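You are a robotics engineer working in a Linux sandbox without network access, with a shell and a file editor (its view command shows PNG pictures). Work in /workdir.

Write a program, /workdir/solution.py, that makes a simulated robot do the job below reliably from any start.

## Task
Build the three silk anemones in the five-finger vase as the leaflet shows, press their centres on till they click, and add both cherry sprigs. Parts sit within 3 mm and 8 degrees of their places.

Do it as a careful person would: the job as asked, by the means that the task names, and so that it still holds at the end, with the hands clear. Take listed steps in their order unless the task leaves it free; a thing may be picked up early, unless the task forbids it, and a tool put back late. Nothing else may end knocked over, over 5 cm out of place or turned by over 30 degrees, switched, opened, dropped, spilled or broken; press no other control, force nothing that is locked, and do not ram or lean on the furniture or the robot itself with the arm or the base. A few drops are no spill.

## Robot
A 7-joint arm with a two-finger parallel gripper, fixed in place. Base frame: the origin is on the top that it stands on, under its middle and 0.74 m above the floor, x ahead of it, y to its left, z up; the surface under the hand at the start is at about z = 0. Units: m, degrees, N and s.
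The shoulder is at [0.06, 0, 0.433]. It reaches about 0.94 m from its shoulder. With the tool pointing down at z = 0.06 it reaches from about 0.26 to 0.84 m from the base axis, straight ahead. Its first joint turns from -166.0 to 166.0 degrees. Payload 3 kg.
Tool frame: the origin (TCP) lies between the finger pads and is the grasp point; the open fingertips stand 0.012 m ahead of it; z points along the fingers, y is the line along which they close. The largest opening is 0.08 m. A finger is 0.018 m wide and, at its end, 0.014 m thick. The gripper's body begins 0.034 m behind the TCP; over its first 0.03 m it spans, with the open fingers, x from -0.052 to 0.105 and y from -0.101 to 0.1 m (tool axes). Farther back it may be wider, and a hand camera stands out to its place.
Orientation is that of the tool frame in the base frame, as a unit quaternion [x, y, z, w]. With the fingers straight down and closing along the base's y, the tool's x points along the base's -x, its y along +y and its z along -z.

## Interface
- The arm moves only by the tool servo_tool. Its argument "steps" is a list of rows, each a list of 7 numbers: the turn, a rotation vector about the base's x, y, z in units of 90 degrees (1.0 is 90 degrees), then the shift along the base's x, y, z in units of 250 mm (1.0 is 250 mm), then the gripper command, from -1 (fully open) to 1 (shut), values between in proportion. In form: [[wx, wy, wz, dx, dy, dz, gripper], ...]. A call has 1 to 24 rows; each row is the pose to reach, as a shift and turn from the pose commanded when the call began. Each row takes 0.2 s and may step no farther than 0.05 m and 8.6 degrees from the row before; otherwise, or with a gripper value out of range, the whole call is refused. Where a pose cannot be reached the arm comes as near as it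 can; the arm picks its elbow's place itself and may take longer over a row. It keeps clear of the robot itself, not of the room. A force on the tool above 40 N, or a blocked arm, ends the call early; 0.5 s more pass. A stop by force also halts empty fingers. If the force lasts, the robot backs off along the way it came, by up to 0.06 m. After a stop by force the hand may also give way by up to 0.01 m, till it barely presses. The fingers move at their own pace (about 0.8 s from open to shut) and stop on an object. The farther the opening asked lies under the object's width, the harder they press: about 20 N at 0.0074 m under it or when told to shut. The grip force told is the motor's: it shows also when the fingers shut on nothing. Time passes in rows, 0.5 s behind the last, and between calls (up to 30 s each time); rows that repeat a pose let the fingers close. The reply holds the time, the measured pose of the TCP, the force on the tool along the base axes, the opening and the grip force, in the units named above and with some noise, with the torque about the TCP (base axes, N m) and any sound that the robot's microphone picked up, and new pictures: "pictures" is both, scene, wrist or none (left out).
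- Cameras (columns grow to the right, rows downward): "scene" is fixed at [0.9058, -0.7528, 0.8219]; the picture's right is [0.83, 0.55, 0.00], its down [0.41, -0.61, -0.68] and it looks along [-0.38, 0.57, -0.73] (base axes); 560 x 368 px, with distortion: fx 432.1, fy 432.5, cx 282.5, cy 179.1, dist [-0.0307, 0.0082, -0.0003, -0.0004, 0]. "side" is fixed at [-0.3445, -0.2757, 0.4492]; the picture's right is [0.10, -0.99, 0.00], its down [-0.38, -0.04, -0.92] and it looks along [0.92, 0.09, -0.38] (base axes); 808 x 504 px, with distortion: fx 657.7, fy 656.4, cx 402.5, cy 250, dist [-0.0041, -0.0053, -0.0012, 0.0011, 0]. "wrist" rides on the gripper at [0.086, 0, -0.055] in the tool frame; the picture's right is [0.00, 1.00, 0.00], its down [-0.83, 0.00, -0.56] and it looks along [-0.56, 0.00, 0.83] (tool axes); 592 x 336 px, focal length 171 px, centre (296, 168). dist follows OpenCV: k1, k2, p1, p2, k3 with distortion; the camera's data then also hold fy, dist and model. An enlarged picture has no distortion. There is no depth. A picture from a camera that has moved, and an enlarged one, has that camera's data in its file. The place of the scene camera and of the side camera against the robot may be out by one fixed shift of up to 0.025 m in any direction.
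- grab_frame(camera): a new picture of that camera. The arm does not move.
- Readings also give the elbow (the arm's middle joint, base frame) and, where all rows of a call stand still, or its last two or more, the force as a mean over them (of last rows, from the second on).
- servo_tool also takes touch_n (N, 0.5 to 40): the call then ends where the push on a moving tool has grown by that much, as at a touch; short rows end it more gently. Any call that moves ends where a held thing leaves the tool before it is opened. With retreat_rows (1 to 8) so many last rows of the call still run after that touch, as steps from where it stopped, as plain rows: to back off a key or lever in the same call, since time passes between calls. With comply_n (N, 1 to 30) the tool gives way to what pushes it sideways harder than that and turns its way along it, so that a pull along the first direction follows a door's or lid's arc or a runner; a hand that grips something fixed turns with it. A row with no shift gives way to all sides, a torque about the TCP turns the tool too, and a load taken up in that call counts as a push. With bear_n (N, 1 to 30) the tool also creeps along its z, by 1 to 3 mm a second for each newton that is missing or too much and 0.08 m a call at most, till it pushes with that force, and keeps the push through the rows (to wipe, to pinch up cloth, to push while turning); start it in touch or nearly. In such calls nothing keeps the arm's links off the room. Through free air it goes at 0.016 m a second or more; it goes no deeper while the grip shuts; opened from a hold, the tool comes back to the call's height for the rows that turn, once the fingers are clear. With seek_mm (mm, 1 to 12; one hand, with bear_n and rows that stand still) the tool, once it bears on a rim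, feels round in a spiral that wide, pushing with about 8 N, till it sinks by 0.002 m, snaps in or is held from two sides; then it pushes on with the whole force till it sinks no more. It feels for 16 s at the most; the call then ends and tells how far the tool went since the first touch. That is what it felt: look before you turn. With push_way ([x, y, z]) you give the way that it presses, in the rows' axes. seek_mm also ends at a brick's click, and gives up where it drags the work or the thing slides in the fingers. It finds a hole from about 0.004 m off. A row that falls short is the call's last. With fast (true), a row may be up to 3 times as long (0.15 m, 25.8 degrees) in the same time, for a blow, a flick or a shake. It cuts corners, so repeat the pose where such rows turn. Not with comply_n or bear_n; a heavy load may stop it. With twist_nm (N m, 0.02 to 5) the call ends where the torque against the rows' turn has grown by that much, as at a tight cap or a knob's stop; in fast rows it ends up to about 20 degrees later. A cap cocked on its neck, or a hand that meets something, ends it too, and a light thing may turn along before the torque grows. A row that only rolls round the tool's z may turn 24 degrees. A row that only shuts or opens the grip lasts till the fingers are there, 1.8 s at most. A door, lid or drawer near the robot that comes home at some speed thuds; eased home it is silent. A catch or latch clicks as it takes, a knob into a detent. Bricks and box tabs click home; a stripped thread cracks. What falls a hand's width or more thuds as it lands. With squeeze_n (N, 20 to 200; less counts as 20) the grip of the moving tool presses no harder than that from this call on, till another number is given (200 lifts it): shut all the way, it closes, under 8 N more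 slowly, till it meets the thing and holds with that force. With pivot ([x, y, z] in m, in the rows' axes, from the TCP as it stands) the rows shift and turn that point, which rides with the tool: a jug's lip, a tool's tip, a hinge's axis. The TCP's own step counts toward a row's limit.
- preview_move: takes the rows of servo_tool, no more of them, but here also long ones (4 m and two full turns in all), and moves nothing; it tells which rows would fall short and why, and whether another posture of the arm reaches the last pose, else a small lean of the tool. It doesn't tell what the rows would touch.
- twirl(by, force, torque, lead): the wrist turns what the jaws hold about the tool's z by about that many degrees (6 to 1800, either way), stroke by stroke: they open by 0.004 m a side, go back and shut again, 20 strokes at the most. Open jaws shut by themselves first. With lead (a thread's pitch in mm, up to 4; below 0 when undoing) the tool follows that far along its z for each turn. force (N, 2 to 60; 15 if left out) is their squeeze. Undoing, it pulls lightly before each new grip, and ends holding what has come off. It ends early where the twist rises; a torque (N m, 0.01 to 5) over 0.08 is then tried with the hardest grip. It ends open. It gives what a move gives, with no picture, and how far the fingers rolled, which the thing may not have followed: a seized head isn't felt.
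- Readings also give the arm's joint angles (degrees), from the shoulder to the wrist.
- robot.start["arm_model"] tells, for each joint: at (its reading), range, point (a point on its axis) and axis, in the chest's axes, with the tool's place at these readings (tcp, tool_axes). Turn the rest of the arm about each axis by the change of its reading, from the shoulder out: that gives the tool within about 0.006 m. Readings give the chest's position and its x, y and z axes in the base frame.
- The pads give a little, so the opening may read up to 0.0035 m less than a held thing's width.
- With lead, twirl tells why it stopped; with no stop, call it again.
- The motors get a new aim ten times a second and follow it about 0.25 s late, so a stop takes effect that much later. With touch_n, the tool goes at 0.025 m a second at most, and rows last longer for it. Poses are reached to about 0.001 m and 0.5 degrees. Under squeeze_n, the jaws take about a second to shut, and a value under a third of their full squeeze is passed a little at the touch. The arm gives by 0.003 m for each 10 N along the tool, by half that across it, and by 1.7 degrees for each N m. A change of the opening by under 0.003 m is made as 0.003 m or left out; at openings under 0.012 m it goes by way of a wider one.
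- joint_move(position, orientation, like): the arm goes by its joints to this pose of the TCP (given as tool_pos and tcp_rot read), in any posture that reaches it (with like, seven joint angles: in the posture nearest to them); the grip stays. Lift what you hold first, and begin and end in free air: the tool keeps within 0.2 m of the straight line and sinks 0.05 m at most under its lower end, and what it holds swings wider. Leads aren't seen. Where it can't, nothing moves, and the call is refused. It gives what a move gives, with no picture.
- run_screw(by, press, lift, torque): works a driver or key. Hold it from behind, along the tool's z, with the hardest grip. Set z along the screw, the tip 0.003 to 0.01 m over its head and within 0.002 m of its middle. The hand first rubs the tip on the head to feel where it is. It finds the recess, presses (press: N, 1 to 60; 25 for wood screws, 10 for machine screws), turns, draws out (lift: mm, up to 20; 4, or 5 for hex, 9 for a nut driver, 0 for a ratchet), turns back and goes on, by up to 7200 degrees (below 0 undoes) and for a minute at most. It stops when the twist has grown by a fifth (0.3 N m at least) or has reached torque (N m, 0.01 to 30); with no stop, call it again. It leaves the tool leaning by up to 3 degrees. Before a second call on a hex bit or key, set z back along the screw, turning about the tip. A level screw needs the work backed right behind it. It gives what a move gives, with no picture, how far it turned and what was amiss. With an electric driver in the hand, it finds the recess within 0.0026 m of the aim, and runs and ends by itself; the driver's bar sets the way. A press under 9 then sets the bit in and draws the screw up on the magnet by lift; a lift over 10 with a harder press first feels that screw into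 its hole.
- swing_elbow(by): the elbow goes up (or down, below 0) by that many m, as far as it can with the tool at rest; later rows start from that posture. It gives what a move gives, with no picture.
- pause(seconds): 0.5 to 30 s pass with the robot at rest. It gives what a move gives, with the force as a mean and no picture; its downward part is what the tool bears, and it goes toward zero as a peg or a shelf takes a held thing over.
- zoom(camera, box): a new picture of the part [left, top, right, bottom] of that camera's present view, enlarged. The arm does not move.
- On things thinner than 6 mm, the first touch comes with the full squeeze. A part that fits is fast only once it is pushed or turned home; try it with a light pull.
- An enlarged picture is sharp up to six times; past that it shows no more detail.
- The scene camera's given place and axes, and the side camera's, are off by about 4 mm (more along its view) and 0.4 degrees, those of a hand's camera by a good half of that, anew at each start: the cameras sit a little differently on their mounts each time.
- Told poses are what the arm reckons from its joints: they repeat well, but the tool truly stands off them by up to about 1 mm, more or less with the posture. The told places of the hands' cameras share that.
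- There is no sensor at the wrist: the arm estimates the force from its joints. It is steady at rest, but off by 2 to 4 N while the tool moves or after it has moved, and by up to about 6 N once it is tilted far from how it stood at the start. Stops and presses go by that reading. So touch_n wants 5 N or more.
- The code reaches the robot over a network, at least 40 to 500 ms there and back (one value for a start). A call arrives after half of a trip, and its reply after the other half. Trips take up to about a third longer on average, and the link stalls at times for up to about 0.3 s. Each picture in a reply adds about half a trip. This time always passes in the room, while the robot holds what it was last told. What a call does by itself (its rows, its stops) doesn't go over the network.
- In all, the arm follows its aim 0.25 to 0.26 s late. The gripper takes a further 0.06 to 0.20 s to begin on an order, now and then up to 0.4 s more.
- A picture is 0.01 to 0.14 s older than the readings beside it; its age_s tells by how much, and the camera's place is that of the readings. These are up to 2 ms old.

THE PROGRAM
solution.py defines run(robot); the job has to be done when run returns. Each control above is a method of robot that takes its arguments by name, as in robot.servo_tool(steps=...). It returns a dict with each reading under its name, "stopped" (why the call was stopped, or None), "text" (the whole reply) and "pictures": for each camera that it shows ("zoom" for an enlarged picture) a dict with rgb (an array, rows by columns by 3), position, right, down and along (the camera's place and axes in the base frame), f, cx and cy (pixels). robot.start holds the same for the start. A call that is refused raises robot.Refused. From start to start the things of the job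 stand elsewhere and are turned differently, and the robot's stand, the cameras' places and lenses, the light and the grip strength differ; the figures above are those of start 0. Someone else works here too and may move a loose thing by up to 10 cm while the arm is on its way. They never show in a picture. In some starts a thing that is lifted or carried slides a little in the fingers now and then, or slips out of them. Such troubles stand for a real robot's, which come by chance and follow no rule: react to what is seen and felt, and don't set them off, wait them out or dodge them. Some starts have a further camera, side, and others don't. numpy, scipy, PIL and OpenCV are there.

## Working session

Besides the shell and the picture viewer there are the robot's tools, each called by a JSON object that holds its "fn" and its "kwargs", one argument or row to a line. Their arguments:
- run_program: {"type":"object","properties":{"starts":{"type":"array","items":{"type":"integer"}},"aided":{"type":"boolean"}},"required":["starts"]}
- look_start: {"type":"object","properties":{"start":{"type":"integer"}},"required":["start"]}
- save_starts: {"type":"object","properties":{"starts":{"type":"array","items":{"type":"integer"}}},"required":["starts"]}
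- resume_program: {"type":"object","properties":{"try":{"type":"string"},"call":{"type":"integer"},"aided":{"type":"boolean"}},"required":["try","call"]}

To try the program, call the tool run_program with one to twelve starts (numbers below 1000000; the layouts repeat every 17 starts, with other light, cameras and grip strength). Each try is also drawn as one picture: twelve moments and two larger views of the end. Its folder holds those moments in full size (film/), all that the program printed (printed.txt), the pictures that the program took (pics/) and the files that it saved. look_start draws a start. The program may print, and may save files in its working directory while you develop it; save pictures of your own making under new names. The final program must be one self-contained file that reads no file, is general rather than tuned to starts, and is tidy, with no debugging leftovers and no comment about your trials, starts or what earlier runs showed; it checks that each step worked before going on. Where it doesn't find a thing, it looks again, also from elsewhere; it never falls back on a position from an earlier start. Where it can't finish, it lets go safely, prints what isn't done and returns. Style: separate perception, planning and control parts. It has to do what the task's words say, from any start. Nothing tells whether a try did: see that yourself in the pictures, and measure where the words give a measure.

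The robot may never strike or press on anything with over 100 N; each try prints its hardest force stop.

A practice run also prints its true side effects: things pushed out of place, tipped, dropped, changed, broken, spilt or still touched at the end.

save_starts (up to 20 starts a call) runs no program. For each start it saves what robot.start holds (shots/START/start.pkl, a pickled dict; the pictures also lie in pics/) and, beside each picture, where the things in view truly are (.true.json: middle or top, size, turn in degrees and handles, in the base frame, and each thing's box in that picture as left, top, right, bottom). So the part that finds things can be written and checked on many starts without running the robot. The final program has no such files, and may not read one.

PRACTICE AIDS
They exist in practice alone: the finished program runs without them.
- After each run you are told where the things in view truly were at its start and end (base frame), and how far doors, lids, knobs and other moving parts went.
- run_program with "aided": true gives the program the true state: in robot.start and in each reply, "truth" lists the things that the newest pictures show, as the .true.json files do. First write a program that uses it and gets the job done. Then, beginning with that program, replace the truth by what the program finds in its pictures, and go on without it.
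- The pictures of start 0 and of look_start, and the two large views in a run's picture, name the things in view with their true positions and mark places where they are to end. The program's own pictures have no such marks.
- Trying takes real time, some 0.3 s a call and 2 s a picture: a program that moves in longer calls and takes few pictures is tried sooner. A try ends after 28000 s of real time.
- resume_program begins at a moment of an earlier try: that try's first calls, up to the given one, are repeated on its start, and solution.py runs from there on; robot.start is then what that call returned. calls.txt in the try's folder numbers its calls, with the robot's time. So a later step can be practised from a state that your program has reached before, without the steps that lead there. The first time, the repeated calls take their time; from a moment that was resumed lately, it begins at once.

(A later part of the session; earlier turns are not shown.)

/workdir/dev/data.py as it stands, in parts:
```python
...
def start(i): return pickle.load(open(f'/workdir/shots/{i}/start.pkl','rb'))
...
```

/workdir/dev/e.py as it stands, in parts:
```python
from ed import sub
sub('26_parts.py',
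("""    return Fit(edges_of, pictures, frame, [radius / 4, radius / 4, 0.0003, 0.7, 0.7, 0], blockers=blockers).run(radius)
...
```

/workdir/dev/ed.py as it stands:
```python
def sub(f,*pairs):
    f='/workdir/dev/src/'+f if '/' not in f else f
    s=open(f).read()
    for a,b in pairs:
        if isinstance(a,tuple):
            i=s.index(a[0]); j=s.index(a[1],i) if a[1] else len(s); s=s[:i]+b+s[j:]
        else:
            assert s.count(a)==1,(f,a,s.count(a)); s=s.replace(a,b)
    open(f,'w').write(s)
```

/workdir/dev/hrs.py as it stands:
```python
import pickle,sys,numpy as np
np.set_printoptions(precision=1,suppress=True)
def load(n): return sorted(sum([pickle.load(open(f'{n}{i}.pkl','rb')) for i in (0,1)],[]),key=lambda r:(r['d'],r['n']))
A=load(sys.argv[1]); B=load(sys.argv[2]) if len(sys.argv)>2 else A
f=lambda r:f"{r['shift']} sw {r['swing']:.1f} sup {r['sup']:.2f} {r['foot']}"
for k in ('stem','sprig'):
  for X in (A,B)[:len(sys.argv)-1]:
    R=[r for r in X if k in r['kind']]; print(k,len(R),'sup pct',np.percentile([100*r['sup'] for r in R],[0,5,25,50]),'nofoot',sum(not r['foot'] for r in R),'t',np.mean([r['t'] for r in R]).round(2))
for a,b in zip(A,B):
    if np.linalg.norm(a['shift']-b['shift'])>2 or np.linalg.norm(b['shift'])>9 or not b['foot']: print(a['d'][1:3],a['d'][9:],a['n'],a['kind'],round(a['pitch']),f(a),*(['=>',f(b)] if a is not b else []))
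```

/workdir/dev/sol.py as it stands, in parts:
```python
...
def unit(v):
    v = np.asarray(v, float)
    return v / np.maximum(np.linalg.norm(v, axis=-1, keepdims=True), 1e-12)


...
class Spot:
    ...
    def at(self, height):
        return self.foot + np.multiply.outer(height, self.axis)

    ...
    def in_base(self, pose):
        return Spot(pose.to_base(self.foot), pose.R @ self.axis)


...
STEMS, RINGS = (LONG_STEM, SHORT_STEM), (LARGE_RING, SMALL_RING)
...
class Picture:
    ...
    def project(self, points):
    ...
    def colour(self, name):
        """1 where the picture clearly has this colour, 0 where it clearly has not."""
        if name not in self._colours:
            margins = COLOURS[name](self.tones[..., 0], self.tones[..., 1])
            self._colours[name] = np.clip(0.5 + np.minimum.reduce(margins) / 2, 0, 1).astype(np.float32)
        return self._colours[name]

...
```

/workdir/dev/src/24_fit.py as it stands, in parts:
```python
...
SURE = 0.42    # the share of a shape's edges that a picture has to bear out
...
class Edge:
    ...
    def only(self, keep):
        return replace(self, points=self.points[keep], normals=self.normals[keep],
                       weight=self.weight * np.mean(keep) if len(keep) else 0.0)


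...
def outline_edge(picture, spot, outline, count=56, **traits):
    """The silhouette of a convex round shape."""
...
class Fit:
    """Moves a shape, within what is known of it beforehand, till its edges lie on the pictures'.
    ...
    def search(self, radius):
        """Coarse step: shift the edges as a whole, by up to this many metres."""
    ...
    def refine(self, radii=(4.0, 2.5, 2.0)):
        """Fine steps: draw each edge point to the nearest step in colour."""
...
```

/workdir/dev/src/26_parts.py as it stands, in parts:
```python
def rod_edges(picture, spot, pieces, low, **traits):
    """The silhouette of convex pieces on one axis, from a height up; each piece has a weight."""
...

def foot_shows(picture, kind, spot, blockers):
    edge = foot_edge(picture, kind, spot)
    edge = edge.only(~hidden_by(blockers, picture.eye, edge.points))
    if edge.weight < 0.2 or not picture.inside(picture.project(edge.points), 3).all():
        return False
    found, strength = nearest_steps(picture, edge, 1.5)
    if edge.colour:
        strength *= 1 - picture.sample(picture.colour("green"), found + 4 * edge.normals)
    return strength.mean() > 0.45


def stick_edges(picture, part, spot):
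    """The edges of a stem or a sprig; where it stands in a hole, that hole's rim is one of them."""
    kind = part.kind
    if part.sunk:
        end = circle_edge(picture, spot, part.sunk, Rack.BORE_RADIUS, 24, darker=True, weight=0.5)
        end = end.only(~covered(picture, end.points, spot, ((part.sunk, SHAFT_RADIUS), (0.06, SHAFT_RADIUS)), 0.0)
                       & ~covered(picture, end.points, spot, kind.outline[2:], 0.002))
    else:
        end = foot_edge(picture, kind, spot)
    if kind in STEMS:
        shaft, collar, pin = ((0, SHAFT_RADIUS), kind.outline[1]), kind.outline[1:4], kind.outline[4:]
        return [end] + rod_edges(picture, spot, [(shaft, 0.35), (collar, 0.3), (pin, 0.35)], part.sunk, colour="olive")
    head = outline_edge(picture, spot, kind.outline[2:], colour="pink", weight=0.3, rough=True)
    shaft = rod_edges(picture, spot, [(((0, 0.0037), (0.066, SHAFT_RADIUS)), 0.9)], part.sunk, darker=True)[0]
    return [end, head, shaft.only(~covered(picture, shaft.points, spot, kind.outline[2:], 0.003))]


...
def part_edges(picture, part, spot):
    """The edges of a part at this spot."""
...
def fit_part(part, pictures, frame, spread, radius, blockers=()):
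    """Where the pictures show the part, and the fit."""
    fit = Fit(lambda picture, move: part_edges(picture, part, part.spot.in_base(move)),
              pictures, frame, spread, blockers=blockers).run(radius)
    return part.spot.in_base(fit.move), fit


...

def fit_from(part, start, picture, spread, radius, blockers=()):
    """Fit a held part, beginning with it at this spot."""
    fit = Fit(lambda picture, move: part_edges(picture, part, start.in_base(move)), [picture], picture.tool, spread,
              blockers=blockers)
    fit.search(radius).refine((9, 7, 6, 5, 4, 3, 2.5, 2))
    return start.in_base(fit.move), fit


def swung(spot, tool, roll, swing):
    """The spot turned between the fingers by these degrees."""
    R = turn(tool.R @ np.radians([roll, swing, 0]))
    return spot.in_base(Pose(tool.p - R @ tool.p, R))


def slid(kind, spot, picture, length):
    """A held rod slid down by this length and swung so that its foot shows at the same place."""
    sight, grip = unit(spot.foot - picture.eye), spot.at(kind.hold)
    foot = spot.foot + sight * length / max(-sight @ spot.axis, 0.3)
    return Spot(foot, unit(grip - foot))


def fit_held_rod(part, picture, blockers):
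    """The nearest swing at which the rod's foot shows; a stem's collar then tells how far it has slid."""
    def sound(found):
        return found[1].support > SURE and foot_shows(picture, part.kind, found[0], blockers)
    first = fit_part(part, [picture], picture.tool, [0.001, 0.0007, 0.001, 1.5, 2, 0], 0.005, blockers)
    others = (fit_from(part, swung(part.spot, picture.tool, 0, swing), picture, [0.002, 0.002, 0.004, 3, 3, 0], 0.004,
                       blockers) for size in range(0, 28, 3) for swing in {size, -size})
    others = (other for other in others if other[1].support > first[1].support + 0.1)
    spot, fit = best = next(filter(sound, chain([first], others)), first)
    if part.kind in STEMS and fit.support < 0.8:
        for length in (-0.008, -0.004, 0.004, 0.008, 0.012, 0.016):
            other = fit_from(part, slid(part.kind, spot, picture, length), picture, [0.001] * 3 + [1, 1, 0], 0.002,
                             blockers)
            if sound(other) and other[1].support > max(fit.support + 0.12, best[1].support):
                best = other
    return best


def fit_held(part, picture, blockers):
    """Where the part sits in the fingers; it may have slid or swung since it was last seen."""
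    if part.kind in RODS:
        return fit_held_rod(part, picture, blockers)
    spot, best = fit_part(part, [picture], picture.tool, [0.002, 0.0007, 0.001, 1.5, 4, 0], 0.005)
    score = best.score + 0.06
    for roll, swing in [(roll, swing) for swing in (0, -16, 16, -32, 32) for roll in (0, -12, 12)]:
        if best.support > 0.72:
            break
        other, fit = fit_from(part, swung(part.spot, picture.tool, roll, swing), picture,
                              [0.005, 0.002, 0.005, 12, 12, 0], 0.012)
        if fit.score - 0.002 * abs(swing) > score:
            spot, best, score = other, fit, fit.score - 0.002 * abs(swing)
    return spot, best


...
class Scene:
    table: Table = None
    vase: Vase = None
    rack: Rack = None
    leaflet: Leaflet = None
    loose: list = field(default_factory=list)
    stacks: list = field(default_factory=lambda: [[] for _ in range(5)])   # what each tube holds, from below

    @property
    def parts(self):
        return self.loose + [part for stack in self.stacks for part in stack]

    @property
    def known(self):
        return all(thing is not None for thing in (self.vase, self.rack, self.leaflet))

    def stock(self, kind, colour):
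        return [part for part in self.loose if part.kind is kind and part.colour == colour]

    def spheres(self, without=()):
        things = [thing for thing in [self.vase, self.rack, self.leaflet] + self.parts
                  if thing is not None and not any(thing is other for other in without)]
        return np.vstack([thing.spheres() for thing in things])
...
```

```bash
cd /workdir/dev; export OMP_NUM_THREADS=1 OPENBLAS_NUM_THREADS=1; python3 - <<'E'
from ed import sub
sub('26_parts.py',
('''def foot_shows(picture''','''def tip_edge(picture, kind, spot):
    """The end of a stem's pin; in the shade of the fingers it has no colour."""
    edge = outline_edge(picture, spot, kind.outline[5:], 32, darker=True)
    up = unit(picture.project(spot.at(kind.height)) - picture.project(spot.at(kind.height - 0.01)))
    return replace(edge.only(edge.normals @ up > 0.5), weight=0.3)


def foot_shows(picture'''),
('''def fit_from(part, start, picture, spread, radius, blockers=()):
    """Fit a held part, beginning with it at this spot."""
    fit = Fit(lambda picture, move: part_edges(picture, part, start.in_base(move)), [picture], picture.tool, spread,
              blockers=blockers)
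    fit.search(radius).refine((9, 7, 6, 5, 4, 3, 2.5, 2))
''','''def fit_from(part, start, picture, spread, radius, blockers=()):
    """Fit a held part, beginning with it at this spot."""
    def edges_of(picture, move):
        spot = start.in_base(move)
        return part_edges(picture, part, spot) + ([tip_edge(picture, part.kind, spot)] if part.kind in STEMS else [])
    fit = Fit(edges_of, [picture], picture.tool, spread, blockers=blockers)
    fit.search(radius).refine((9, 7, 6, 5, 4, 3, 2.5, 2))
'''),
(('def fit_held_rod(','def fit_held('),'''def fit_held_rod(part, picture, blockers):
    """The nearest swing at which the rod's foot shows; a stem's collar and tip then tell how far it has slid."""
    def sound(found):
        return found[1].support > SURE and foot_shows(picture, part.kind, found[0], blockers)
    first = fit_from(part, part.spot, picture, [0.001, 0.0007, 0.001, 1.5, 2, 0], 0.005, blockers)
    others = (fit_from(part, swung(part.spot, picture.tool, 0, swing), picture, [0.002, 0.002, 0.004, 3, 3, 0], 0.004,
                       blockers) for size in range(0, 28, 3) for swing in {size, -size})
    better = (other for other in others if other[1].support > first[1].support + 0.1)
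    spot, fit = best = next(filter(sound, chain([first], better)), first)
    for length in np.arange(-0.008, 0.021, 0.004) if part.kind in STEMS and fit.support < 0.85 else ():
        other = fit_from(part, slid(part.kind, spot, picture, length), picture, [0.001] * 3 + [1, 1, 0], 0.002,
                         blockers)
        if sound(other) and other[1].support > max(fit.support + 0.1, best[1].support):
            best = other
    return best


'''))
E
sed -n '/^def fit_held_rod/,/^def shaft_share/p' src/26_parts.py | head -30; sed -n 205,250p src/24_fit.py
./build.sh dev/dbg.py; (timeout 550 python3 hr.py nw2 0 2 56 59 63 65 68 70 & timeout 550 python3 hr.py nw2 1 2 56 59 63 65 68 70; wait); python3 hrs.py new nw2
```

```text
def fit_held_rod(part, picture, blockers):
    """The nearest swing at which the rod's foot shows; a stem's collar and tip then tell how far it has slid."""
    def sound(found):
        return found[1].support > SURE and foot_shows(picture, part.kind, found[0], blockers)
    first = fit_from(part, part.spot, picture, [0.001, 0.0007, 0.001, 1.5, 2, 0], 0.005, blockers)
    others = (fit_from(part, swung(part.spot, picture.tool, 0, swing), picture, [0.002, 0.002, 0.004, 3, 3, 0], 0.004,
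                       blockers) for size in range(0, 28, 3) for swing in {size, -size})
    better = (other for other in others if other[1].support > first[1].support + 0.1)
    spot, fit = best = next(filter(sound, chain([first], better)), first)
    for length in np.arange(-0.008, 0.021, 0.004) if part.kind in STEMS and fit.support < 0.85 else ():
        other = fit_from(part, slid(part.kind, spot, picture, length), picture, [0.001] * 3 + [1, 1, 0], 0.002,
                         blockers)
        if sound(other) and other[1].support > max(fit.support + 0.1, best[1].support):
            best = other
    return best


def fit_held(part, picture, blockers):
    """Where the part sits in the fingers; it may have slid or swung since it was last seen."""
    if part.kind in RODS:
        return fit_held_rod(part, picture, blockers)
    spot, best = fit_part(part, [picture], picture.tool, [0.002, 0.0007, 0.001, 1.5, 4, 0], 0.005)
    score = best.score + 0.06
    for roll, swing in [(roll, swing) for swing in (0, -16, 16, -32, 32) for roll in (0, -12, 12)]:
        if best.support > 0.72:
            break
        other, fit = fit_from(part, swung(part.spot, picture.tool, roll, swing), picture,
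                              [0.005, 0.002, 0.005, 12, 12, 0], 0.012)
        if fit.score - 0.002 * abs(swing) > score:
            spot, best, score = other, fit, fit.score - 0.002 * abs(swing)
                            for way in np.eye(2)]
        if matches:
            self._solve(matches, pixels)
        return self

    def refine(self, radii=(4.0, 2.5, 2.0)):
        """Fine steps: draw each edge point to the nearest step in colour."""
        for radius in radii:
            matches, whole = [], dict.fromkeys(self.pictures, 1e-9)
            for picture in self.pictures:
                for edge in self._edges(picture):
                    if not edge.rough:
                        found, strength = nearest_steps(picture, edge, radius)
                        matches.append((picture, edge.points, found, edge.normals,
                                        strength * edge.weight / len(found)))
                        whole[picture] += edge.weight
            if not matches:
                self.support = self.visible = 0.0
                break
            borne = np.concatenate([match[4] for match in matches]) * (np.abs(self._solve(matches, radius / 3)) < 1.3)
            self.support, self.visible = borne.sum() / sum(whole.values()), np.mean(list(whole.values()))
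            self.supports = [borne[[match[0] is picture for match in matches for _ in match[4]]].sum() / whole[picture]
                             for picture in self.pictures]
        return self

    def run(self, radius):
        return self.search(radius).search(radius / 4).refine()


def mouth_edges(picture, mouth, empty=True):
    edges = [circle_edge(picture, mouth, 0.0, Vase.RIM_RADIUS, 32, weight=0.4)]
    if empty:
        bore = circle_edge(picture, mouth, -Vase.FUNNEL_DEPTH, Vase.BORE_RADIUS, 24, darker=True, weight=0.6)
        edges.append(bore.only(seen_through(picture, bore.points, mouth, 0.0, Vase.FUNNEL_RADIUS)))
    return edges


def fit_vase(vase, pictures, radius, camera_spread=np.zeros(6), filled=(), blockers=()):
    """The vase as the pictures show it, and the fit."""
    def edges_of(picture, move):
        return [edge for tube in range(5)
                for edge in mouth_edges(picture, vase.mouth(tube).in_base(move), tube not in filled)]
    spread = [radius, radius, 0, 0, 0, 300 * radius]
    fit = Fit(edges_of, pictures, Pose(vase.middle, np.eye(3)), spread, camera_spread, blockers).run(radius)
    fit.refine((12, 12, 9, 9, 6, 6, 4, 4, 3, 2.5, 2, 2) if camera_spread.any() else (4, 2.5, 2))
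    return Vase(fit.move.to_base(vase.middle), vase.yaw + rotvec_of(fit.move.R)[2]), fit
stem 223 sup pct [28.6 68.1 81.3 86.7] nofoot 13 t 0.29
stem 223 sup pct [15.3 66.8 82.  88.1] nofoot 11 t 0.51
sprig 145 sup pct [34.7 67.3 85.1 92.5] nofoot 2 t 0.08
sprig 145 sup pct [34.7 60.  83.6 92.8] nofoot 4 t 0.11
56 110 34 short stem -48 [1.4 0.6 1.7] sw 0.8 sup 0.29 False => [1.4 0.5 1.7] sw 0.8 sup 0.42 False
56 114 148 sprig -30 [ 0.  -0.  -0.2] sw -0.1 sup 0.93 True => [ 1.4 -0.1  0.7] sw 0.7 sup 0.53 False
56 116 176 sprig -20 [-13.8   5.3  -6.7] sw -7.9 sup 0.62 True => [-13.8   5.3  -6.7] sw -7.9 sup 0.62 True
56 116 184 sprig 87 [ 0.2  0.1 -1.9] sw 0.9 sup 0.35 False => [ 0.2  0.1 -1.9] sw 1.0 sup 0.35 False
56 116 203 sprig 85 [-0.1 -1.6  1.3] sw -0.6 sup 0.50 False => [-0.2 -1.5  1.6] sw -0.7 sup 0.49 False
56 117 31 short stem 30 [ 3.7 -1.3 -1. ] sw 1.9 sup 0.71 True => [  5.6  -1.2 -10.9] sw 6.9 sup 0.82 True
56 118 31 short stem -44 [3.6 0.8 4. ] sw 1.6 sup 0.69 False => [3.6 0.6 4.1] sw 1.6 sup 0.58 False
56 119 14 long stem 10 [ 2.4 -0.9 -0. ] sw 1.1 sup 0.88 True => [ 5.  -0.8 -9.1] sw 3.0 sup 0.90 True
59 123 14 long stem 10 [ 2.   0.8 -0.7] sw 1.0 sup 0.83 True => [ 3.4  0.7 -5.6] sw 2.2 sup 0.83 True
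59 129 14 long stem 20 [ 1.9  0.1 -1.9] sw 1.2 sup 0.85 True => [ 3.2  0.1 -9.2] sw 3.0 sup 0.95 True
63 133 34 short stem -40 [0.3 0.3 0.4] sw -0.0 sup 0.74 True => [-2.3  0.4  2.8] sw 0.1 sup 0.78 True
63 133 136 sprig 20 [-55.2  -0.4   5.5] sw -28.1 sup 0.53 True => [-55.2  -0.4   5.5] sw -28.1 sup 0.53 True
63 135 28 short stem -48 [-9.6 -0.3  7.1] sw -0.8 sup 0.92 True => [-0.2 -0.3 -0.3] sw -0.3 sup 0.80 True
63 136 14 long stem 10 [ 1.6 -0.6  0.3] sw 0.7 sup 0.84 True => [ 3.9 -0.5 -7.3] sw 2.4 sup 0.90 True
63 136 29 short stem 20 [ 5.8  1.  -1.9] sw 3.1 sup 0.32 False => [0.6 0.8 0.6] sw 0.2 sup 0.25 False
63 138 34 short stem -41 [ 3.3  0.9 -2.5] sw 0.2 sup 0.91 True => [ 0.6  0.9 -0. ] sw 0.6 sup 0.88 True
63 139 14 long stem 10 [ 2.8 -0.  -1.2] sw 1.4 sup 0.93 True => [ 5.   0.  -8.3] sw 2.9 sup 0.92 True
63 139 127 sprig -20 [ 0.6 -0.4  0. ] sw 0.3 sup 0.78 True => [-41.6   2.2 -26.9] sw -25.0 sup 0.92 True
63 142 28 short stem 30 [ 5.6  0.8 -1.4] sw 2.6 sup 0.73 True => [5.  0.8 2.1] sw 2.4 sup 0.87 True
65 146 14 long stem 20 [ 1.6 -0.4 -1.6] sw 1.0 sup 0.87 True => [ 2.8 -0.4 -9. ] sw 2.8 sup 0.93 True
65 146 128 sprig -20 [ 0.5 -0.4 -0. ] sw 0.2 sup 0.90 True => [-34.2   3.  -20.1] sw -19.9 sup 0.84 True
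65 148 21 short stem 50 [-0.3  0.9  0.4] sw -0.0 sup 0.79 False => [-0.3  1.   0.4] sw 0.1 sup 0.86 False
65 148 30 short stem 40 [ 3.6  0.2 -3.2] sw 2.4 sup 0.29 False => [ 8.3  0.1 -6.4] sw 5.1 sup 0.26 False
65 152 138 sprig -30 [-0.5  0.2 -0.4] sw -0.3 sup 0.91 True => [-13.9  -2.8 -10.1] sw -8.2 sup 0.62 True
65 153 14 long stem 10 [ 1.7 -0.8 -0.1] sw 0.9 sup 0.91 True => [ 4.  -0.8 -7.7] sw 2.5 sup 0.90 True
65 154 40 short stem 10 [ 2.3  0.8 -1.1] sw 1.5 sup 0.93 True => [ 5.3  0.8 -8.4] sw 4.4 sup 0.94 True
65 155 34 short stem -40 [-2.9  0.5  2.2] sw -0.1 sup 0.82 True => [-0.4  0.5 -0. ] sw -0.5 sup 0.86 True
68 163 14 long stem 20 [ 2.8 -0.3 -1.7] sw 1.4 sup 0.89 True => [ 4.1 -0.3 -8.9] sw 3.3 sup 0.95 True
68 163 128 sprig -10 [2.1 0.4 0.3] sw 1.0 sup 0.72 True => [2.  0.4 0.2] sw 1.0 sup 0.67 False
68 163 135 sprig -20 [ 0.3  0.4 -0.1] sw 0.1 sup 0.85 True => [2.2 0.3 0.7] sw 1.1 sup 0.60 True
68 165 21 short stem 50 [ 0.9 -0.3 -1. ] sw 1.1 sup 0.81 False => [ 2.6 -0.7 -2.9] sw 2.3 sup 0.84 True
68 167 27 short stem -48 [0.4 0.3 0.4] sw 0.5 sup 0.83 False => [0.4 0.3 0.4] sw 0.5 sup 0.82 False
68 167 35 short stem -48 [0.2 0.5 0.3] sw 0.2 sup 0.91 False => [0.3 0.5 0.2] sw 0.4 sup 0.72 False
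70 169 14 long stem 10 [0.2 0.  0.1] sw 0.2 sup 0.91 True => [ 2.4  0.  -7.6] sw 2.1 sup 0.94 True
70 169 28 short stem -44 [ 1.2 -0.8  1.2] sw 0.9 sup 0.68 True => [-10.7  -0.5  11.6] sw 0.5 sup 0.83 True
70 170 14 long stem 10 [ 1.6 -0.7 -0.8] sw 0.8 sup 0.84 True => [ 3.7 -0.6 -8. ] sw 2.4 sup 0.85 True
70 171 28 short stem 10 [ 1.9 -0.4 -0.9] sw 1.4 sup 0.91 True => [ 4.7 -0.4 -7.9] sw 3.8 sup 0.95 True
70 172 20 long stem -20 [ 4.8 -0.3  1.7] sw 2.0 sup 0.76 True => [-4.5 -0.4 15.5] sw 0.5 sup 0.88 True
70 172 21 long stem -20 [ 4.8 -1.1  1.7] sw 2.0 sup 0.77 True => [-4.3 -1.1 15.2] sw 0.7 sup 0.81 True
70 172 22 long stem -20 [ 4.5 -0.9  1.5] sw 1.9 sup 0.75 True => [-4.7 -1.  15. ] sw 0.6 sup 0.81 True
70 172 23 long stem -20 [ 0.  -1.9 -0. ] sw 0.0 sup 0.38 False => [ 0.2 -1.8  0. ] sw 0.1 sup 0.15 False
70 172 67 short stem -30 [3.2 0.9 1.8] sw 1.8 sup 0.83 True => [-7.4  0.8 13.5] sw 0.2 sup 0.91 True
70 172 68 short stem -30 [3.4 1.4 1.9] sw 1.9 sup 0.80 True => [-5.1  1.3 11.3] sw -0.1 sup 0.83 True
70 172 71 short stem -30 [6.1 0.6 3.3] sw 3.4 sup 0.86 True => [-4.2  0.5 15.1] sw 2.0 sup 0.91 True
70 172 72 short stem -30 [2.2 0.4 1.3] sw 1.2 sup 0.53 False => [2.9 0.4 1.2] sw 1.8 sup 0.45 False
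70 172 102 short stem -30 [3.7 0.3 2.1] sw 2.2 sup 0.86 True => [-7.5  0.3 14.5] sw -0.0 sup 0.84 True
70 172 103 short stem -30 [3.8 0.3 2.3] sw 2.2 sup 0.86 True => [-9.4  0.2 17. ] sw 0.4 sup 0.89 True
70 172 105 short stem -30 [ 0.2 -0.2 -0. ] sw 0.2 sup 0.82 True => [ 2.9 -0.1 -2.9] sw 0.8 sup 0.93 True
70 172 106 short stem -30 [0.5 1.4 0.3] sw 0.3 sup 0.69 True => [ 6.1  1.4 -5.8] sw 1.6 sup 0.78 True
70 172 107 short stem -30 [-0.3  1.3 -0.2] sw -0.3 sup 0.83 True => [-11.3   1.2  11.6] sw -2.0 sup 0.90 True
70 173 14 long stem 10 [ 2.3 -0.1 -0.6] sw 1.2 sup 0.85 True => [ 4.5 -0.1 -8.1] sw 2.8 sup 0.90 True
70 174 21 short stem -30 [1.4 0.5 0.7] sw 0.8 sup 0.51 False => [1.4 0.5 0.6] sw 0.8 sup 0.57 False
70 177 14 long stem 30 [ 3.7  3.9 -2.3] sw 1.7 sup 0.34 False => [10.6  4.1 -6.5] sw 4.7 sup 0.38 False
```

```bash
cd /workdir/dev; export OMP_NUM_THREADS=1 OPENBLAS_NUM_THREADS=1; python3 - <<'E'
from ed import sub
sub('24_fit.py',('''    @property
    def move(self):''','''    @property
    def merit(self):
        """For rivals of which more or less is hidden: the edges that show count for or against each."""
        return (self.support - SURE) * self.visible

    @property
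    def move(self):'''))
sub('26_parts.py',
('''    def edges_of(picture, move):
        spot = start.in_base(move)
        return part_edges(picture, part, spot) + ([tip_edge(picture, part.kind, spot)] if part.kind in STEMS else [])
    fit = Fit(edges_of, [picture], picture.tool, spread, blockers=blockers)
''','''    fit = Fit(lambda picture, move: part_edges(picture, part, start.in_base(move)), [picture], picture.tool, spread,
              blockers=blockers)
'''),
('''        return [end] + rod_edges(picture, spot, [(shaft, 0.35), (collar, 0.3), (pin, 0.35)], part.sunk, colour="olive")
''','''        ends = [end] if part.sunk else [end, tip_edge(picture, kind, spot)]
        return ends + rod_edges(picture, spot, [(shaft, 0.35), (collar, 0.3), (pin, 0.35)], part.sunk, colour="olive")
'''),
('first = fit_from(part, part.spot, picture, [0.001, 0.0007, 0.001, 1.5, 2, 0], 0.005, blockers)','first = fit_part(part, [picture], picture.tool, [0.001, 0.0007, 0.001, 1.5, 2, 0], 0.005, blockers)'),
('other[1].support > first[1].support + 0.1)','other[1].merit > first[1].merit + 0.08)'),
('other[1].support > max(fit.support + 0.1, best[1].support)','other[1].merit > max(fit.merit + 0.1, best[1].merit)'))
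E
./build.sh dev/dbg.py; (timeout 550 python3 hr.py nw2 0 2 56 59 63 65 68 70 & timeout 550 python3 hr.py nw2 1 2 56 59 63 65 68 70; wait); python3 hrs.py new nw2 | sed 's/short stem/S/; s/long stem/L/'
```

```text
stem 223 sup pct [28.6 68.1 81.3 86.7] nofoot 13 t 0.29
stem 223 sup pct [ 1.4 66.7 79.9 86.8] nofoot 12 t 0.53
sprig 145 sup pct [34.7 67.3 85.1 92.5] nofoot 2 t 0.08
sprig 145 sup pct [34.7 67.3 85.1 92.5] nofoot 2 t 0.08
56 110 34 S -48 [1.4 0.6 1.7] sw 0.8 sup 0.29 False => [1.4 0.6 1.7] sw 0.8 sup 0.35 False
56 116 176 sprig -20 [-13.8   5.3  -6.7] sw -7.9 sup 0.62 True => [-13.8   5.3  -6.7] sw -7.9 sup 0.62 True
56 116 184 sprig 87 [ 0.2  0.1 -1.9] sw 0.9 sup 0.35 False => [ 0.2  0.1 -1.9] sw 0.9 sup 0.35 False
56 116 203 sprig 85 [-0.1 -1.6  1.3] sw -0.6 sup 0.50 False => [-0.1 -1.6  1.3] sw -0.6 sup 0.50 False
56 118 31 S -44 [3.6 0.8 4. ] sw 1.6 sup 0.69 False => [3.7 0.6 4. ] sw 1.7 sup 0.58 False
63 133 136 sprig 20 [-55.2  -0.4   5.5] sw -28.1 sup 0.53 True => [-55.2  -0.4   5.5] sw -28.1 sup 0.53 True
63 135 28 S -48 [-9.6 -0.3  7.1] sw -0.8 sup 0.92 True => [-0.2 -0.3 -0.3] sw -0.3 sup 0.78 True
63 136 29 S 20 [ 5.8  1.  -1.9] sw 3.1 sup 0.32 False => [ 5.7  1.1 -1.5] sw 2.9 sup 0.29 False
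63 142 28 S 30 [ 5.6  0.8 -1.4] sw 2.6 sup 0.73 True => [5.  0.8 2.1] sw 2.4 sup 0.88 True
65 148 21 S 50 [-0.3  0.9  0.4] sw -0.0 sup 0.79 False => [-0.2  0.9  0.4] sw 0.1 sup 0.84 False
65 148 30 S 40 [ 3.6  0.2 -3.2] sw 2.4 sup 0.29 False => [ 2.6 -4.1 -1.9] sw 1.6 sup 0.06 False
68 165 21 S 50 [ 0.9 -0.3 -1. ] sw 1.1 sup 0.81 False => [ 0.9 -0.3 -1. ] sw 1.3 sup 0.90 False
68 167 27 S -48 [0.4 0.3 0.4] sw 0.5 sup 0.83 False => [0.4 0.3 0.4] sw 0.5 sup 0.78 False
68 167 35 S -48 [0.2 0.5 0.3] sw 0.2 sup 0.91 False => [0.3 0.5 0.2] sw 0.4 sup 0.71 False
70 169 28 S -44 [ 1.2 -0.8  1.2] sw 0.9 sup 0.68 True => [-10.7  -0.5  11.6] sw 0.5 sup 0.83 True
70 171 28 S 10 [ 1.9 -0.4 -0.9] sw 1.4 sup 0.91 True => [ 1.2 -0.5  0.9] sw 0.4 sup 0.79 True
70 172 20 L -20 [ 4.8 -0.3  1.7] sw 2.0 sup 0.76 True => [-4.5 -0.3 15.5] sw 0.5 sup 0.86 True
70 172 21 L -20 [ 4.8 -1.1  1.7] sw 2.0 sup 0.77 True => [-4.3 -1.1 15.3] sw 0.8 sup 0.82 True
70 172 22 L -20 [ 4.5 -0.9  1.5] sw 1.9 sup 0.75 True => [-4.7 -1.  15.1] sw 0.6 sup 0.82 True
70 172 23 L -20 [ 0.  -1.9 -0. ] sw 0.0 sup 0.38 False => [-0.1 -0.1 -0. ] sw -0.0 sup 0.01 False
70 172 67 S -30 [3.2 0.9 1.8] sw 1.8 sup 0.83 True => [-7.4  0.8 13.5] sw 0.2 sup 0.92 True
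70 172 68 S -30 [3.4 1.4 1.9] sw 1.9 sup 0.80 True => [-3.1  1.3  9.1] sw -0.6 sup 0.83 True
70 172 71 S -30 [6.1 0.6 3.3] sw 3.4 sup 0.86 True => [-2.3  0.5 12.9] sw 1.5 sup 0.85 True
70 172 72 S -30 [2.2 0.4 1.3] sw 1.2 sup 0.53 False => [2.9 0.4 1.2] sw 1.8 sup 0.43 False
70 172 102 S -30 [3.7 0.3 2.1] sw 2.2 sup 0.86 True => [-9.4  0.3 16.7] sw 0.4 sup 0.88 True
70 172 103 S -30 [3.8 0.3 2.3] sw 2.2 sup 0.86 True => [-9.4  0.2 17. ] sw 0.4 sup 0.89 True
70 172 105 S -30 [ 0.2 -0.2 -0. ] sw 0.2 sup 0.82 True => [-11.   -0.2  12. ] sw -1.9 sup 0.87 True
70 172 106 S -30 [0.5 1.4 0.3] sw 0.3 sup 0.69 True => [-10.8   1.3  12.4] sw -1.8 sup 0.67 True
70 172 107 S -30 [-0.3  1.3 -0.2] sw -0.3 sup 0.83 True => [-11.3   1.2  11.6] sw -2.0 sup 0.90 True
70 174 21 S -30 [1.4 0.5 0.7] sw 0.8 sup 0.51 False => [1.4 0.4 0.6] sw 0.8 sup 0.61 False
70 177 14 L 30 [ 3.7  3.9 -2.3] sw 1.7 sup 0.34 False => [ 6.4  4.  -4.1] sw 2.9 sup 0.32 False
```

```bash
cd /workdir; wc -l dev/src/*.py; cat dev/src/46_lookout.py
```

```text
    14 dev/src/00_head.py
   113 dev/src/10_geometry.py
   189 dev/src/15_things.py
   131 dev/src/20_pictures.py
   229 dev/src/22_survey.py
   255 dev/src/24_fit.py
   375 dev/src/26_parts.py
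   474 dev/src/30_kinematics.py
   296 dev/src/34_plans.py
   144 dev/src/40_control.py
    78 dev/src/42_mover.py
   222 dev/src/46_lookout.py
   366 dev/src/50_task.py
  2886 total


# ======================================================================================
# Control: looking
# ======================================================================================

class Lookout:
    """Takes the hand's camera to where things can be seen, and keeps the scene up to date."""

    def __init__(self, mover):
        self.mover, self.arm, self.planner, self.scene = mover, mover.arm, mover.planner, mover.scene
        self.overviews = 0

    def look_at(self, part, margin):
        kind, spot = part.kind, part.spot
        return self.arm.look(np.vstack([circle(spot.at(height), spot.axis, kind.radius + margin, 8)
                                        for height in (part.sunk - margin / 2, kind.height + margin / 2)]))

    def from_sides(self, target, distance, shot, count=2, slants=(25, 15, 35), yaws=YAWS[::2], costs=0.0):
        """Pictures of the target, each from another side."""
        space, pictures, costs = self.mover.space(), [], np.zeros(len(yaws)) + costs
        for _ in range(count + 1):
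            plans = (self.planner.view(space, target, distance + farther, yaws, steep, self.arm.q, self.arm.opening,
                                       self.mover.load, costs)
                     for farther, steep in ((0, slants), (0.06, (*slants, 45)), (0.13, (*slants, 45))))
            plan = len(pictures) < count and next(filter(None, plans), None)
            if not plan:
                break
            if self.mover.reach(plan, space):
                pictures.append(shot())
            costs += 20 * np.maximum(heading(yaws) @ unit(plan.ready.R[:, 0] * [-1, -1, 0]) - 0.3, 0)
        return pictures

    # ---- the table as a whole ----

    def overview(self):
        """Pictures of the whole table from high above, from other places than the last time."""
        table, arm, pictures = self.scene.table, self.arm, []
        if self.scene.known:
            space = self.mover.space()
        else:
            self.mover.rise(0.33)
            space = self.mover.unknown_space()
        outward = np.sign(table.along @ (table.middle - self.mover.kin.shoulder))
        under = ((0.5, 0.3), (0.7, 0.5), (0.35, 0.1))[self.overviews % 3]
        self.overviews += 1
        for place in np.array([(0, 1), (1, 1), (1, -1), (0, -1), (-1, -1), (-1, 1)]) * outward:
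            target = table.share(*(place * [0.6, 0.5]))
            plan = self.planner.overhead(space, table.share(*(place * under)), target, table.along * outward,
                                         arm.q, arm.opening, self.mover.load)
            if self.mover.reach(plan, space):
                pictures.append(arm.look_ahead(target))
        if not pictures:
            raise Trouble("the arm can't get above the table")
        return pictures

    def survey(self, first_pictures):
        """Find the table and all that stands on it."""
        scene, arm = self.scene, self.arm
        scene.table = find_table(first_pictures) or find_table(arm.look_from_afar())
        if scene.table is None:
            raise Trouble("the table isn't to be seen")
        for _ in range(4):
            pictures = self.overview()
            arm.cast = np.median([picture.own_cast() for picture in pictures], 0)
            scene.table = find_table(pictures) or scene.table
            self.note_fixtures(pictures)
            if scene.known and self.locate_vase(calibrate=True):
                break
        else:
            raise Trouble("the vase, the rack and the leaflet aren't all to be seen")
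        self.note_fixtures([picture.correct(arm.camera_error) for picture in pictures], keep_vase=True)
        scene.loose += find_loose(pictures, scene.table, scene.screens())
        self.look_at_rack()

    def note_fixtures(self, pictures, keep_vase=False):
        scene = self.scene
        scene.leaflet = find_leaflet(pictures, scene.table) or scene.leaflet
        vase = None if keep_vase else find_vase(pictures, scene.table)
        if vase is not None:
            scene.move_vase(vase)
        rack = find_rack(pictures, scene.table, scene.vase)
        if rack is not None and (scene.rack is None or rack.apart(scene.rack) > 0.012):
            scene.loose = [part for part in scene.loose if not part.sunk] + [
                Part(LONG_STEM, "", rack.hole(index), Rack.DEPTH) for index in range(len(Rack.HOLES))]
        scene.rack = rack or scene.rack

    def look_again(self, doubt_vase=False):
        """A new overview; whatever has moved is noted anew or forgotten. Returns its pictures."""
        scene = self.scene
        pictures = self.overview()
        vase = find_vase(pictures, scene.table)
        moved = vase is not None and vase.apart(scene.vase) > 0.012
        self.note_fixtures(pictures, keep_vase=not moved)
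        scene.loose = [part for part in scene.loose if not shows_gone(part, pictures)]
        if moved or doubt_vase:
            self.locate_vase()
        return pictures

    def locate_vase(self, calibrate=False):
        """Measure the vase from several sides, and with it how the hand's camera sits; whether all views agree."""
        scene, arm, vase = self.scene, self.arm, self.scene.vase
        turns = np.radians(np.arange(0, 360, 15))
        pictures = self.from_sides(vase.mouth(2).foot, 0.15 if calibrate else 0.27,
                                   lambda: arm.look(vase.spheres()[-70:, :3]), 4 if calibrate else 2, (35, 25, 15),
                                   vase.yaw + np.pi / 4 + turns, 0.5 * np.abs(np.sin(2 * turns)))
        if not pictures:
            return False
        vase, fit = fit_vase(vase, pictures, 0.012, np.array([0.003] * 3 + [0.12] * 3) * calibrate,
                             [tube for tube, stack in enumerate(scene.stacks) if stack],
                             scene.screens([vase] + [part for part in scene.loose if not part.colour]))
        if min(fit.supports) < 0.35 or any(bare_views(pictures, vase.mouth(tube).foot) for tube in (0, 4)):
            return False
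        arm.camera_error = fit.camera_error
        scene.move_vase(vase)
        return True

    def look_at_rack(self):
        """Note anew what stands in the rack."""
        scene, rack = self.scene, self.scene.rack
        corners = rack.place([(along, 0, height) for along in (-0.11, 0.11) for height in (0.0, 0.17)])
        turns = np.radians([side + turn_ for side in (90, 270) for turn_ in (0, -20, 20, -40, 40)])
        pictures = self.from_sides(corners.mean(0), 0.27, lambda: self.arm.look(corners), 1, (40, 30),
                                   rack.yaw + turns, np.abs(np.cos(turns)))
        if pictures:
            scene.loose = [part for part in scene.loose if not part.sunk] + find_racked(pictures, rack)

    # ---- a part that has gone astray ----

    def find(self, kind, colour, near=None):
        """Look for one more such part: in the rack, round a place, then all over the table."""
        scene, arm, tried = self.scene, self.arm, []
        count = len(scene.stock(kind, colour))
        looks = [self.look_again, self.look_again]
        if near is not None:
            near = near * [1, 1, 0]
            looks.insert(0, lambda: self.from_sides(near, 0.33, lambda: arm.look_ahead(near), slants=(10, 20, 30)))
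        for look in looks:
            if kind in RODS:
                self.look_at_rack()
            if len(scene.stock(kind, colour)) > count:
                return True
            places = stray_places(kind, colour, look(), scene.table, scene.screens())
            for place in [place for place in places
                          if all(np.linalg.norm(place - other) > 0.008 for other in tried)][:3]:
                tried.append(place)
                if self.examine(kind, colour, place):
                    return True
        return False

    def examine(self, kind, colour, place):
        """Look closely at a place; whether a part lies there that wasn't known."""
        scene, target = self.scene, place + UP * 0.008
        distance, size = (0.24, 0.1) if kind in RODS else (0.19, kind.radius + 0.025)
        pictures = self.from_sides(target, distance, lambda: self.arm.look(circle(target, UP, size, 8)))
        if pictures and kind not in RODS:
            place = next((other for other in stray_places(kind, colour, pictures, scene.table, scene.screens())
                          if np.linalg.norm(other - place) < 0.03), place)
        part = pictures and fit_fallen(kind, colour, resting_spots(kind, place, pictures), pictures, scene.screens())
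        if not part or any(np.linalg.norm(part.middle - other.middle) < 0.008 for other in scene.stock(kind, colour)):
            return False
        scene.loose.append(part)
        return True

    # ---- close looks from where the hand is ----

    def measure(self, part, radius):
        """Look at a part that rests on the table or in the rack; whether it is there, as far as that shows."""
        picture, upright = self.look_at(part, radius), part.spot.axis[2] > 0.9
        spot, fit = fit_resting(part, picture, radius, self.scene.screens([part]))
        if fit.support >= (SURE if upright else 0.3) and fit.visible > 0.1:
            part.spot = spot
            return True
        if part.kind is SPRIG:
            return blossoms_show(picture, part.spot)
        return radius < 0.005 and (fit.support > 0.25 or fit.visible <= 0.1)

    def confirm(self, part):
        """Measure a part from two sides on which nothing hides it."""
        shown = self.from_sides(part.middle, 0.15 + part.kind.height / 2, lambda: self.measure(part, 0.012))
        if not (shown and all(shown)):
            raise Missing(part, part.middle)

    def measure_held(self):
        """Look at the held part: how far it has moved in the fingers, None if it can't be made out."""
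        mover, part, before = self.mover, self.mover.part, self.mover.held
        part.spot, part.sunk = before.in_base(self.arm.pose), 0.0
        spot, fit = fit_held(part, self.look_at(part, 0.008), self.scene.screens([self.scene.vase]))
        if fit.support < (0.3 if part.kind in RODS else SURE):
            return None
        part.spot, mover.held = spot, spot.in_tool(self.arm.pose)
        return np.linalg.norm(mover.held.foot - before.foot) + 0.03 * np.linalg.norm(mover.held.axis - before.axis)

    def measure_entry(self, tube):
        """Look at the mouth or the pin that the held part goes to; None if its place shows without it."""
        scene, stack, entry = self.scene, self.scene.stacks[tube], self.scene.entry(tube)
        blockers = np.vstack([scene.screens(stack + [scene.vase]), self.mover.part.spheres()])
        if not stack:
            spot, fit = fit_mouth(entry, [self.arm.look(circle(entry.foot, entry.axis, 0.025, 8))], 0.005, blockers)
            return entry if fit.visible < 0.1 else spot if fit.support > 0.3 else None
        picture = self.arm.look(np.vstack([circle(entry.at(z), entry.axis, 0.018, 8) for z in (0.004, -0.035)]))
        fit = fit_pin(stack, [picture], 0.005, blockers)
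        if fit.support <= 0.3:
            return None
        scene.move_stack(tube, fit.move)
        return scene.entry(tube)

    def still_holds(self, tube, depth):
        """Whether the held part, this deep under its entry, is still where it was in the fingers."""
        scene, part = self.scene, self.mover.part
        shown = replace(part, spot=self.mover.held.in_base(self.arm.pose), sunk=max(depth, 0.0) * (part.kind in RODS))
        picture = self.look_at(shown, 0.025 if part.kind in RODS else 0.008)
        return still_held(shown, picture, scene.screens(scene.stacks[tube] + [scene.vase]))

    def sees_home(self, tube, part, from_sides=False):
        """Whether the part shows at its seat, from where the hand is or from two other sides."""
        scene, stack = self.scene, self.scene.stacks[tube]
        if from_sides:
            pictures = self.from_sides(part.spot.at(part.kind.height), 0.14, lambda: self.look_at(part, 0.01))
        else:
            pictures = [self.look_at(part, 0.01)]
        return bool(pictures) and sits_home(part, stack, pictures, scene.screens(stack + [scene.vase]))
```

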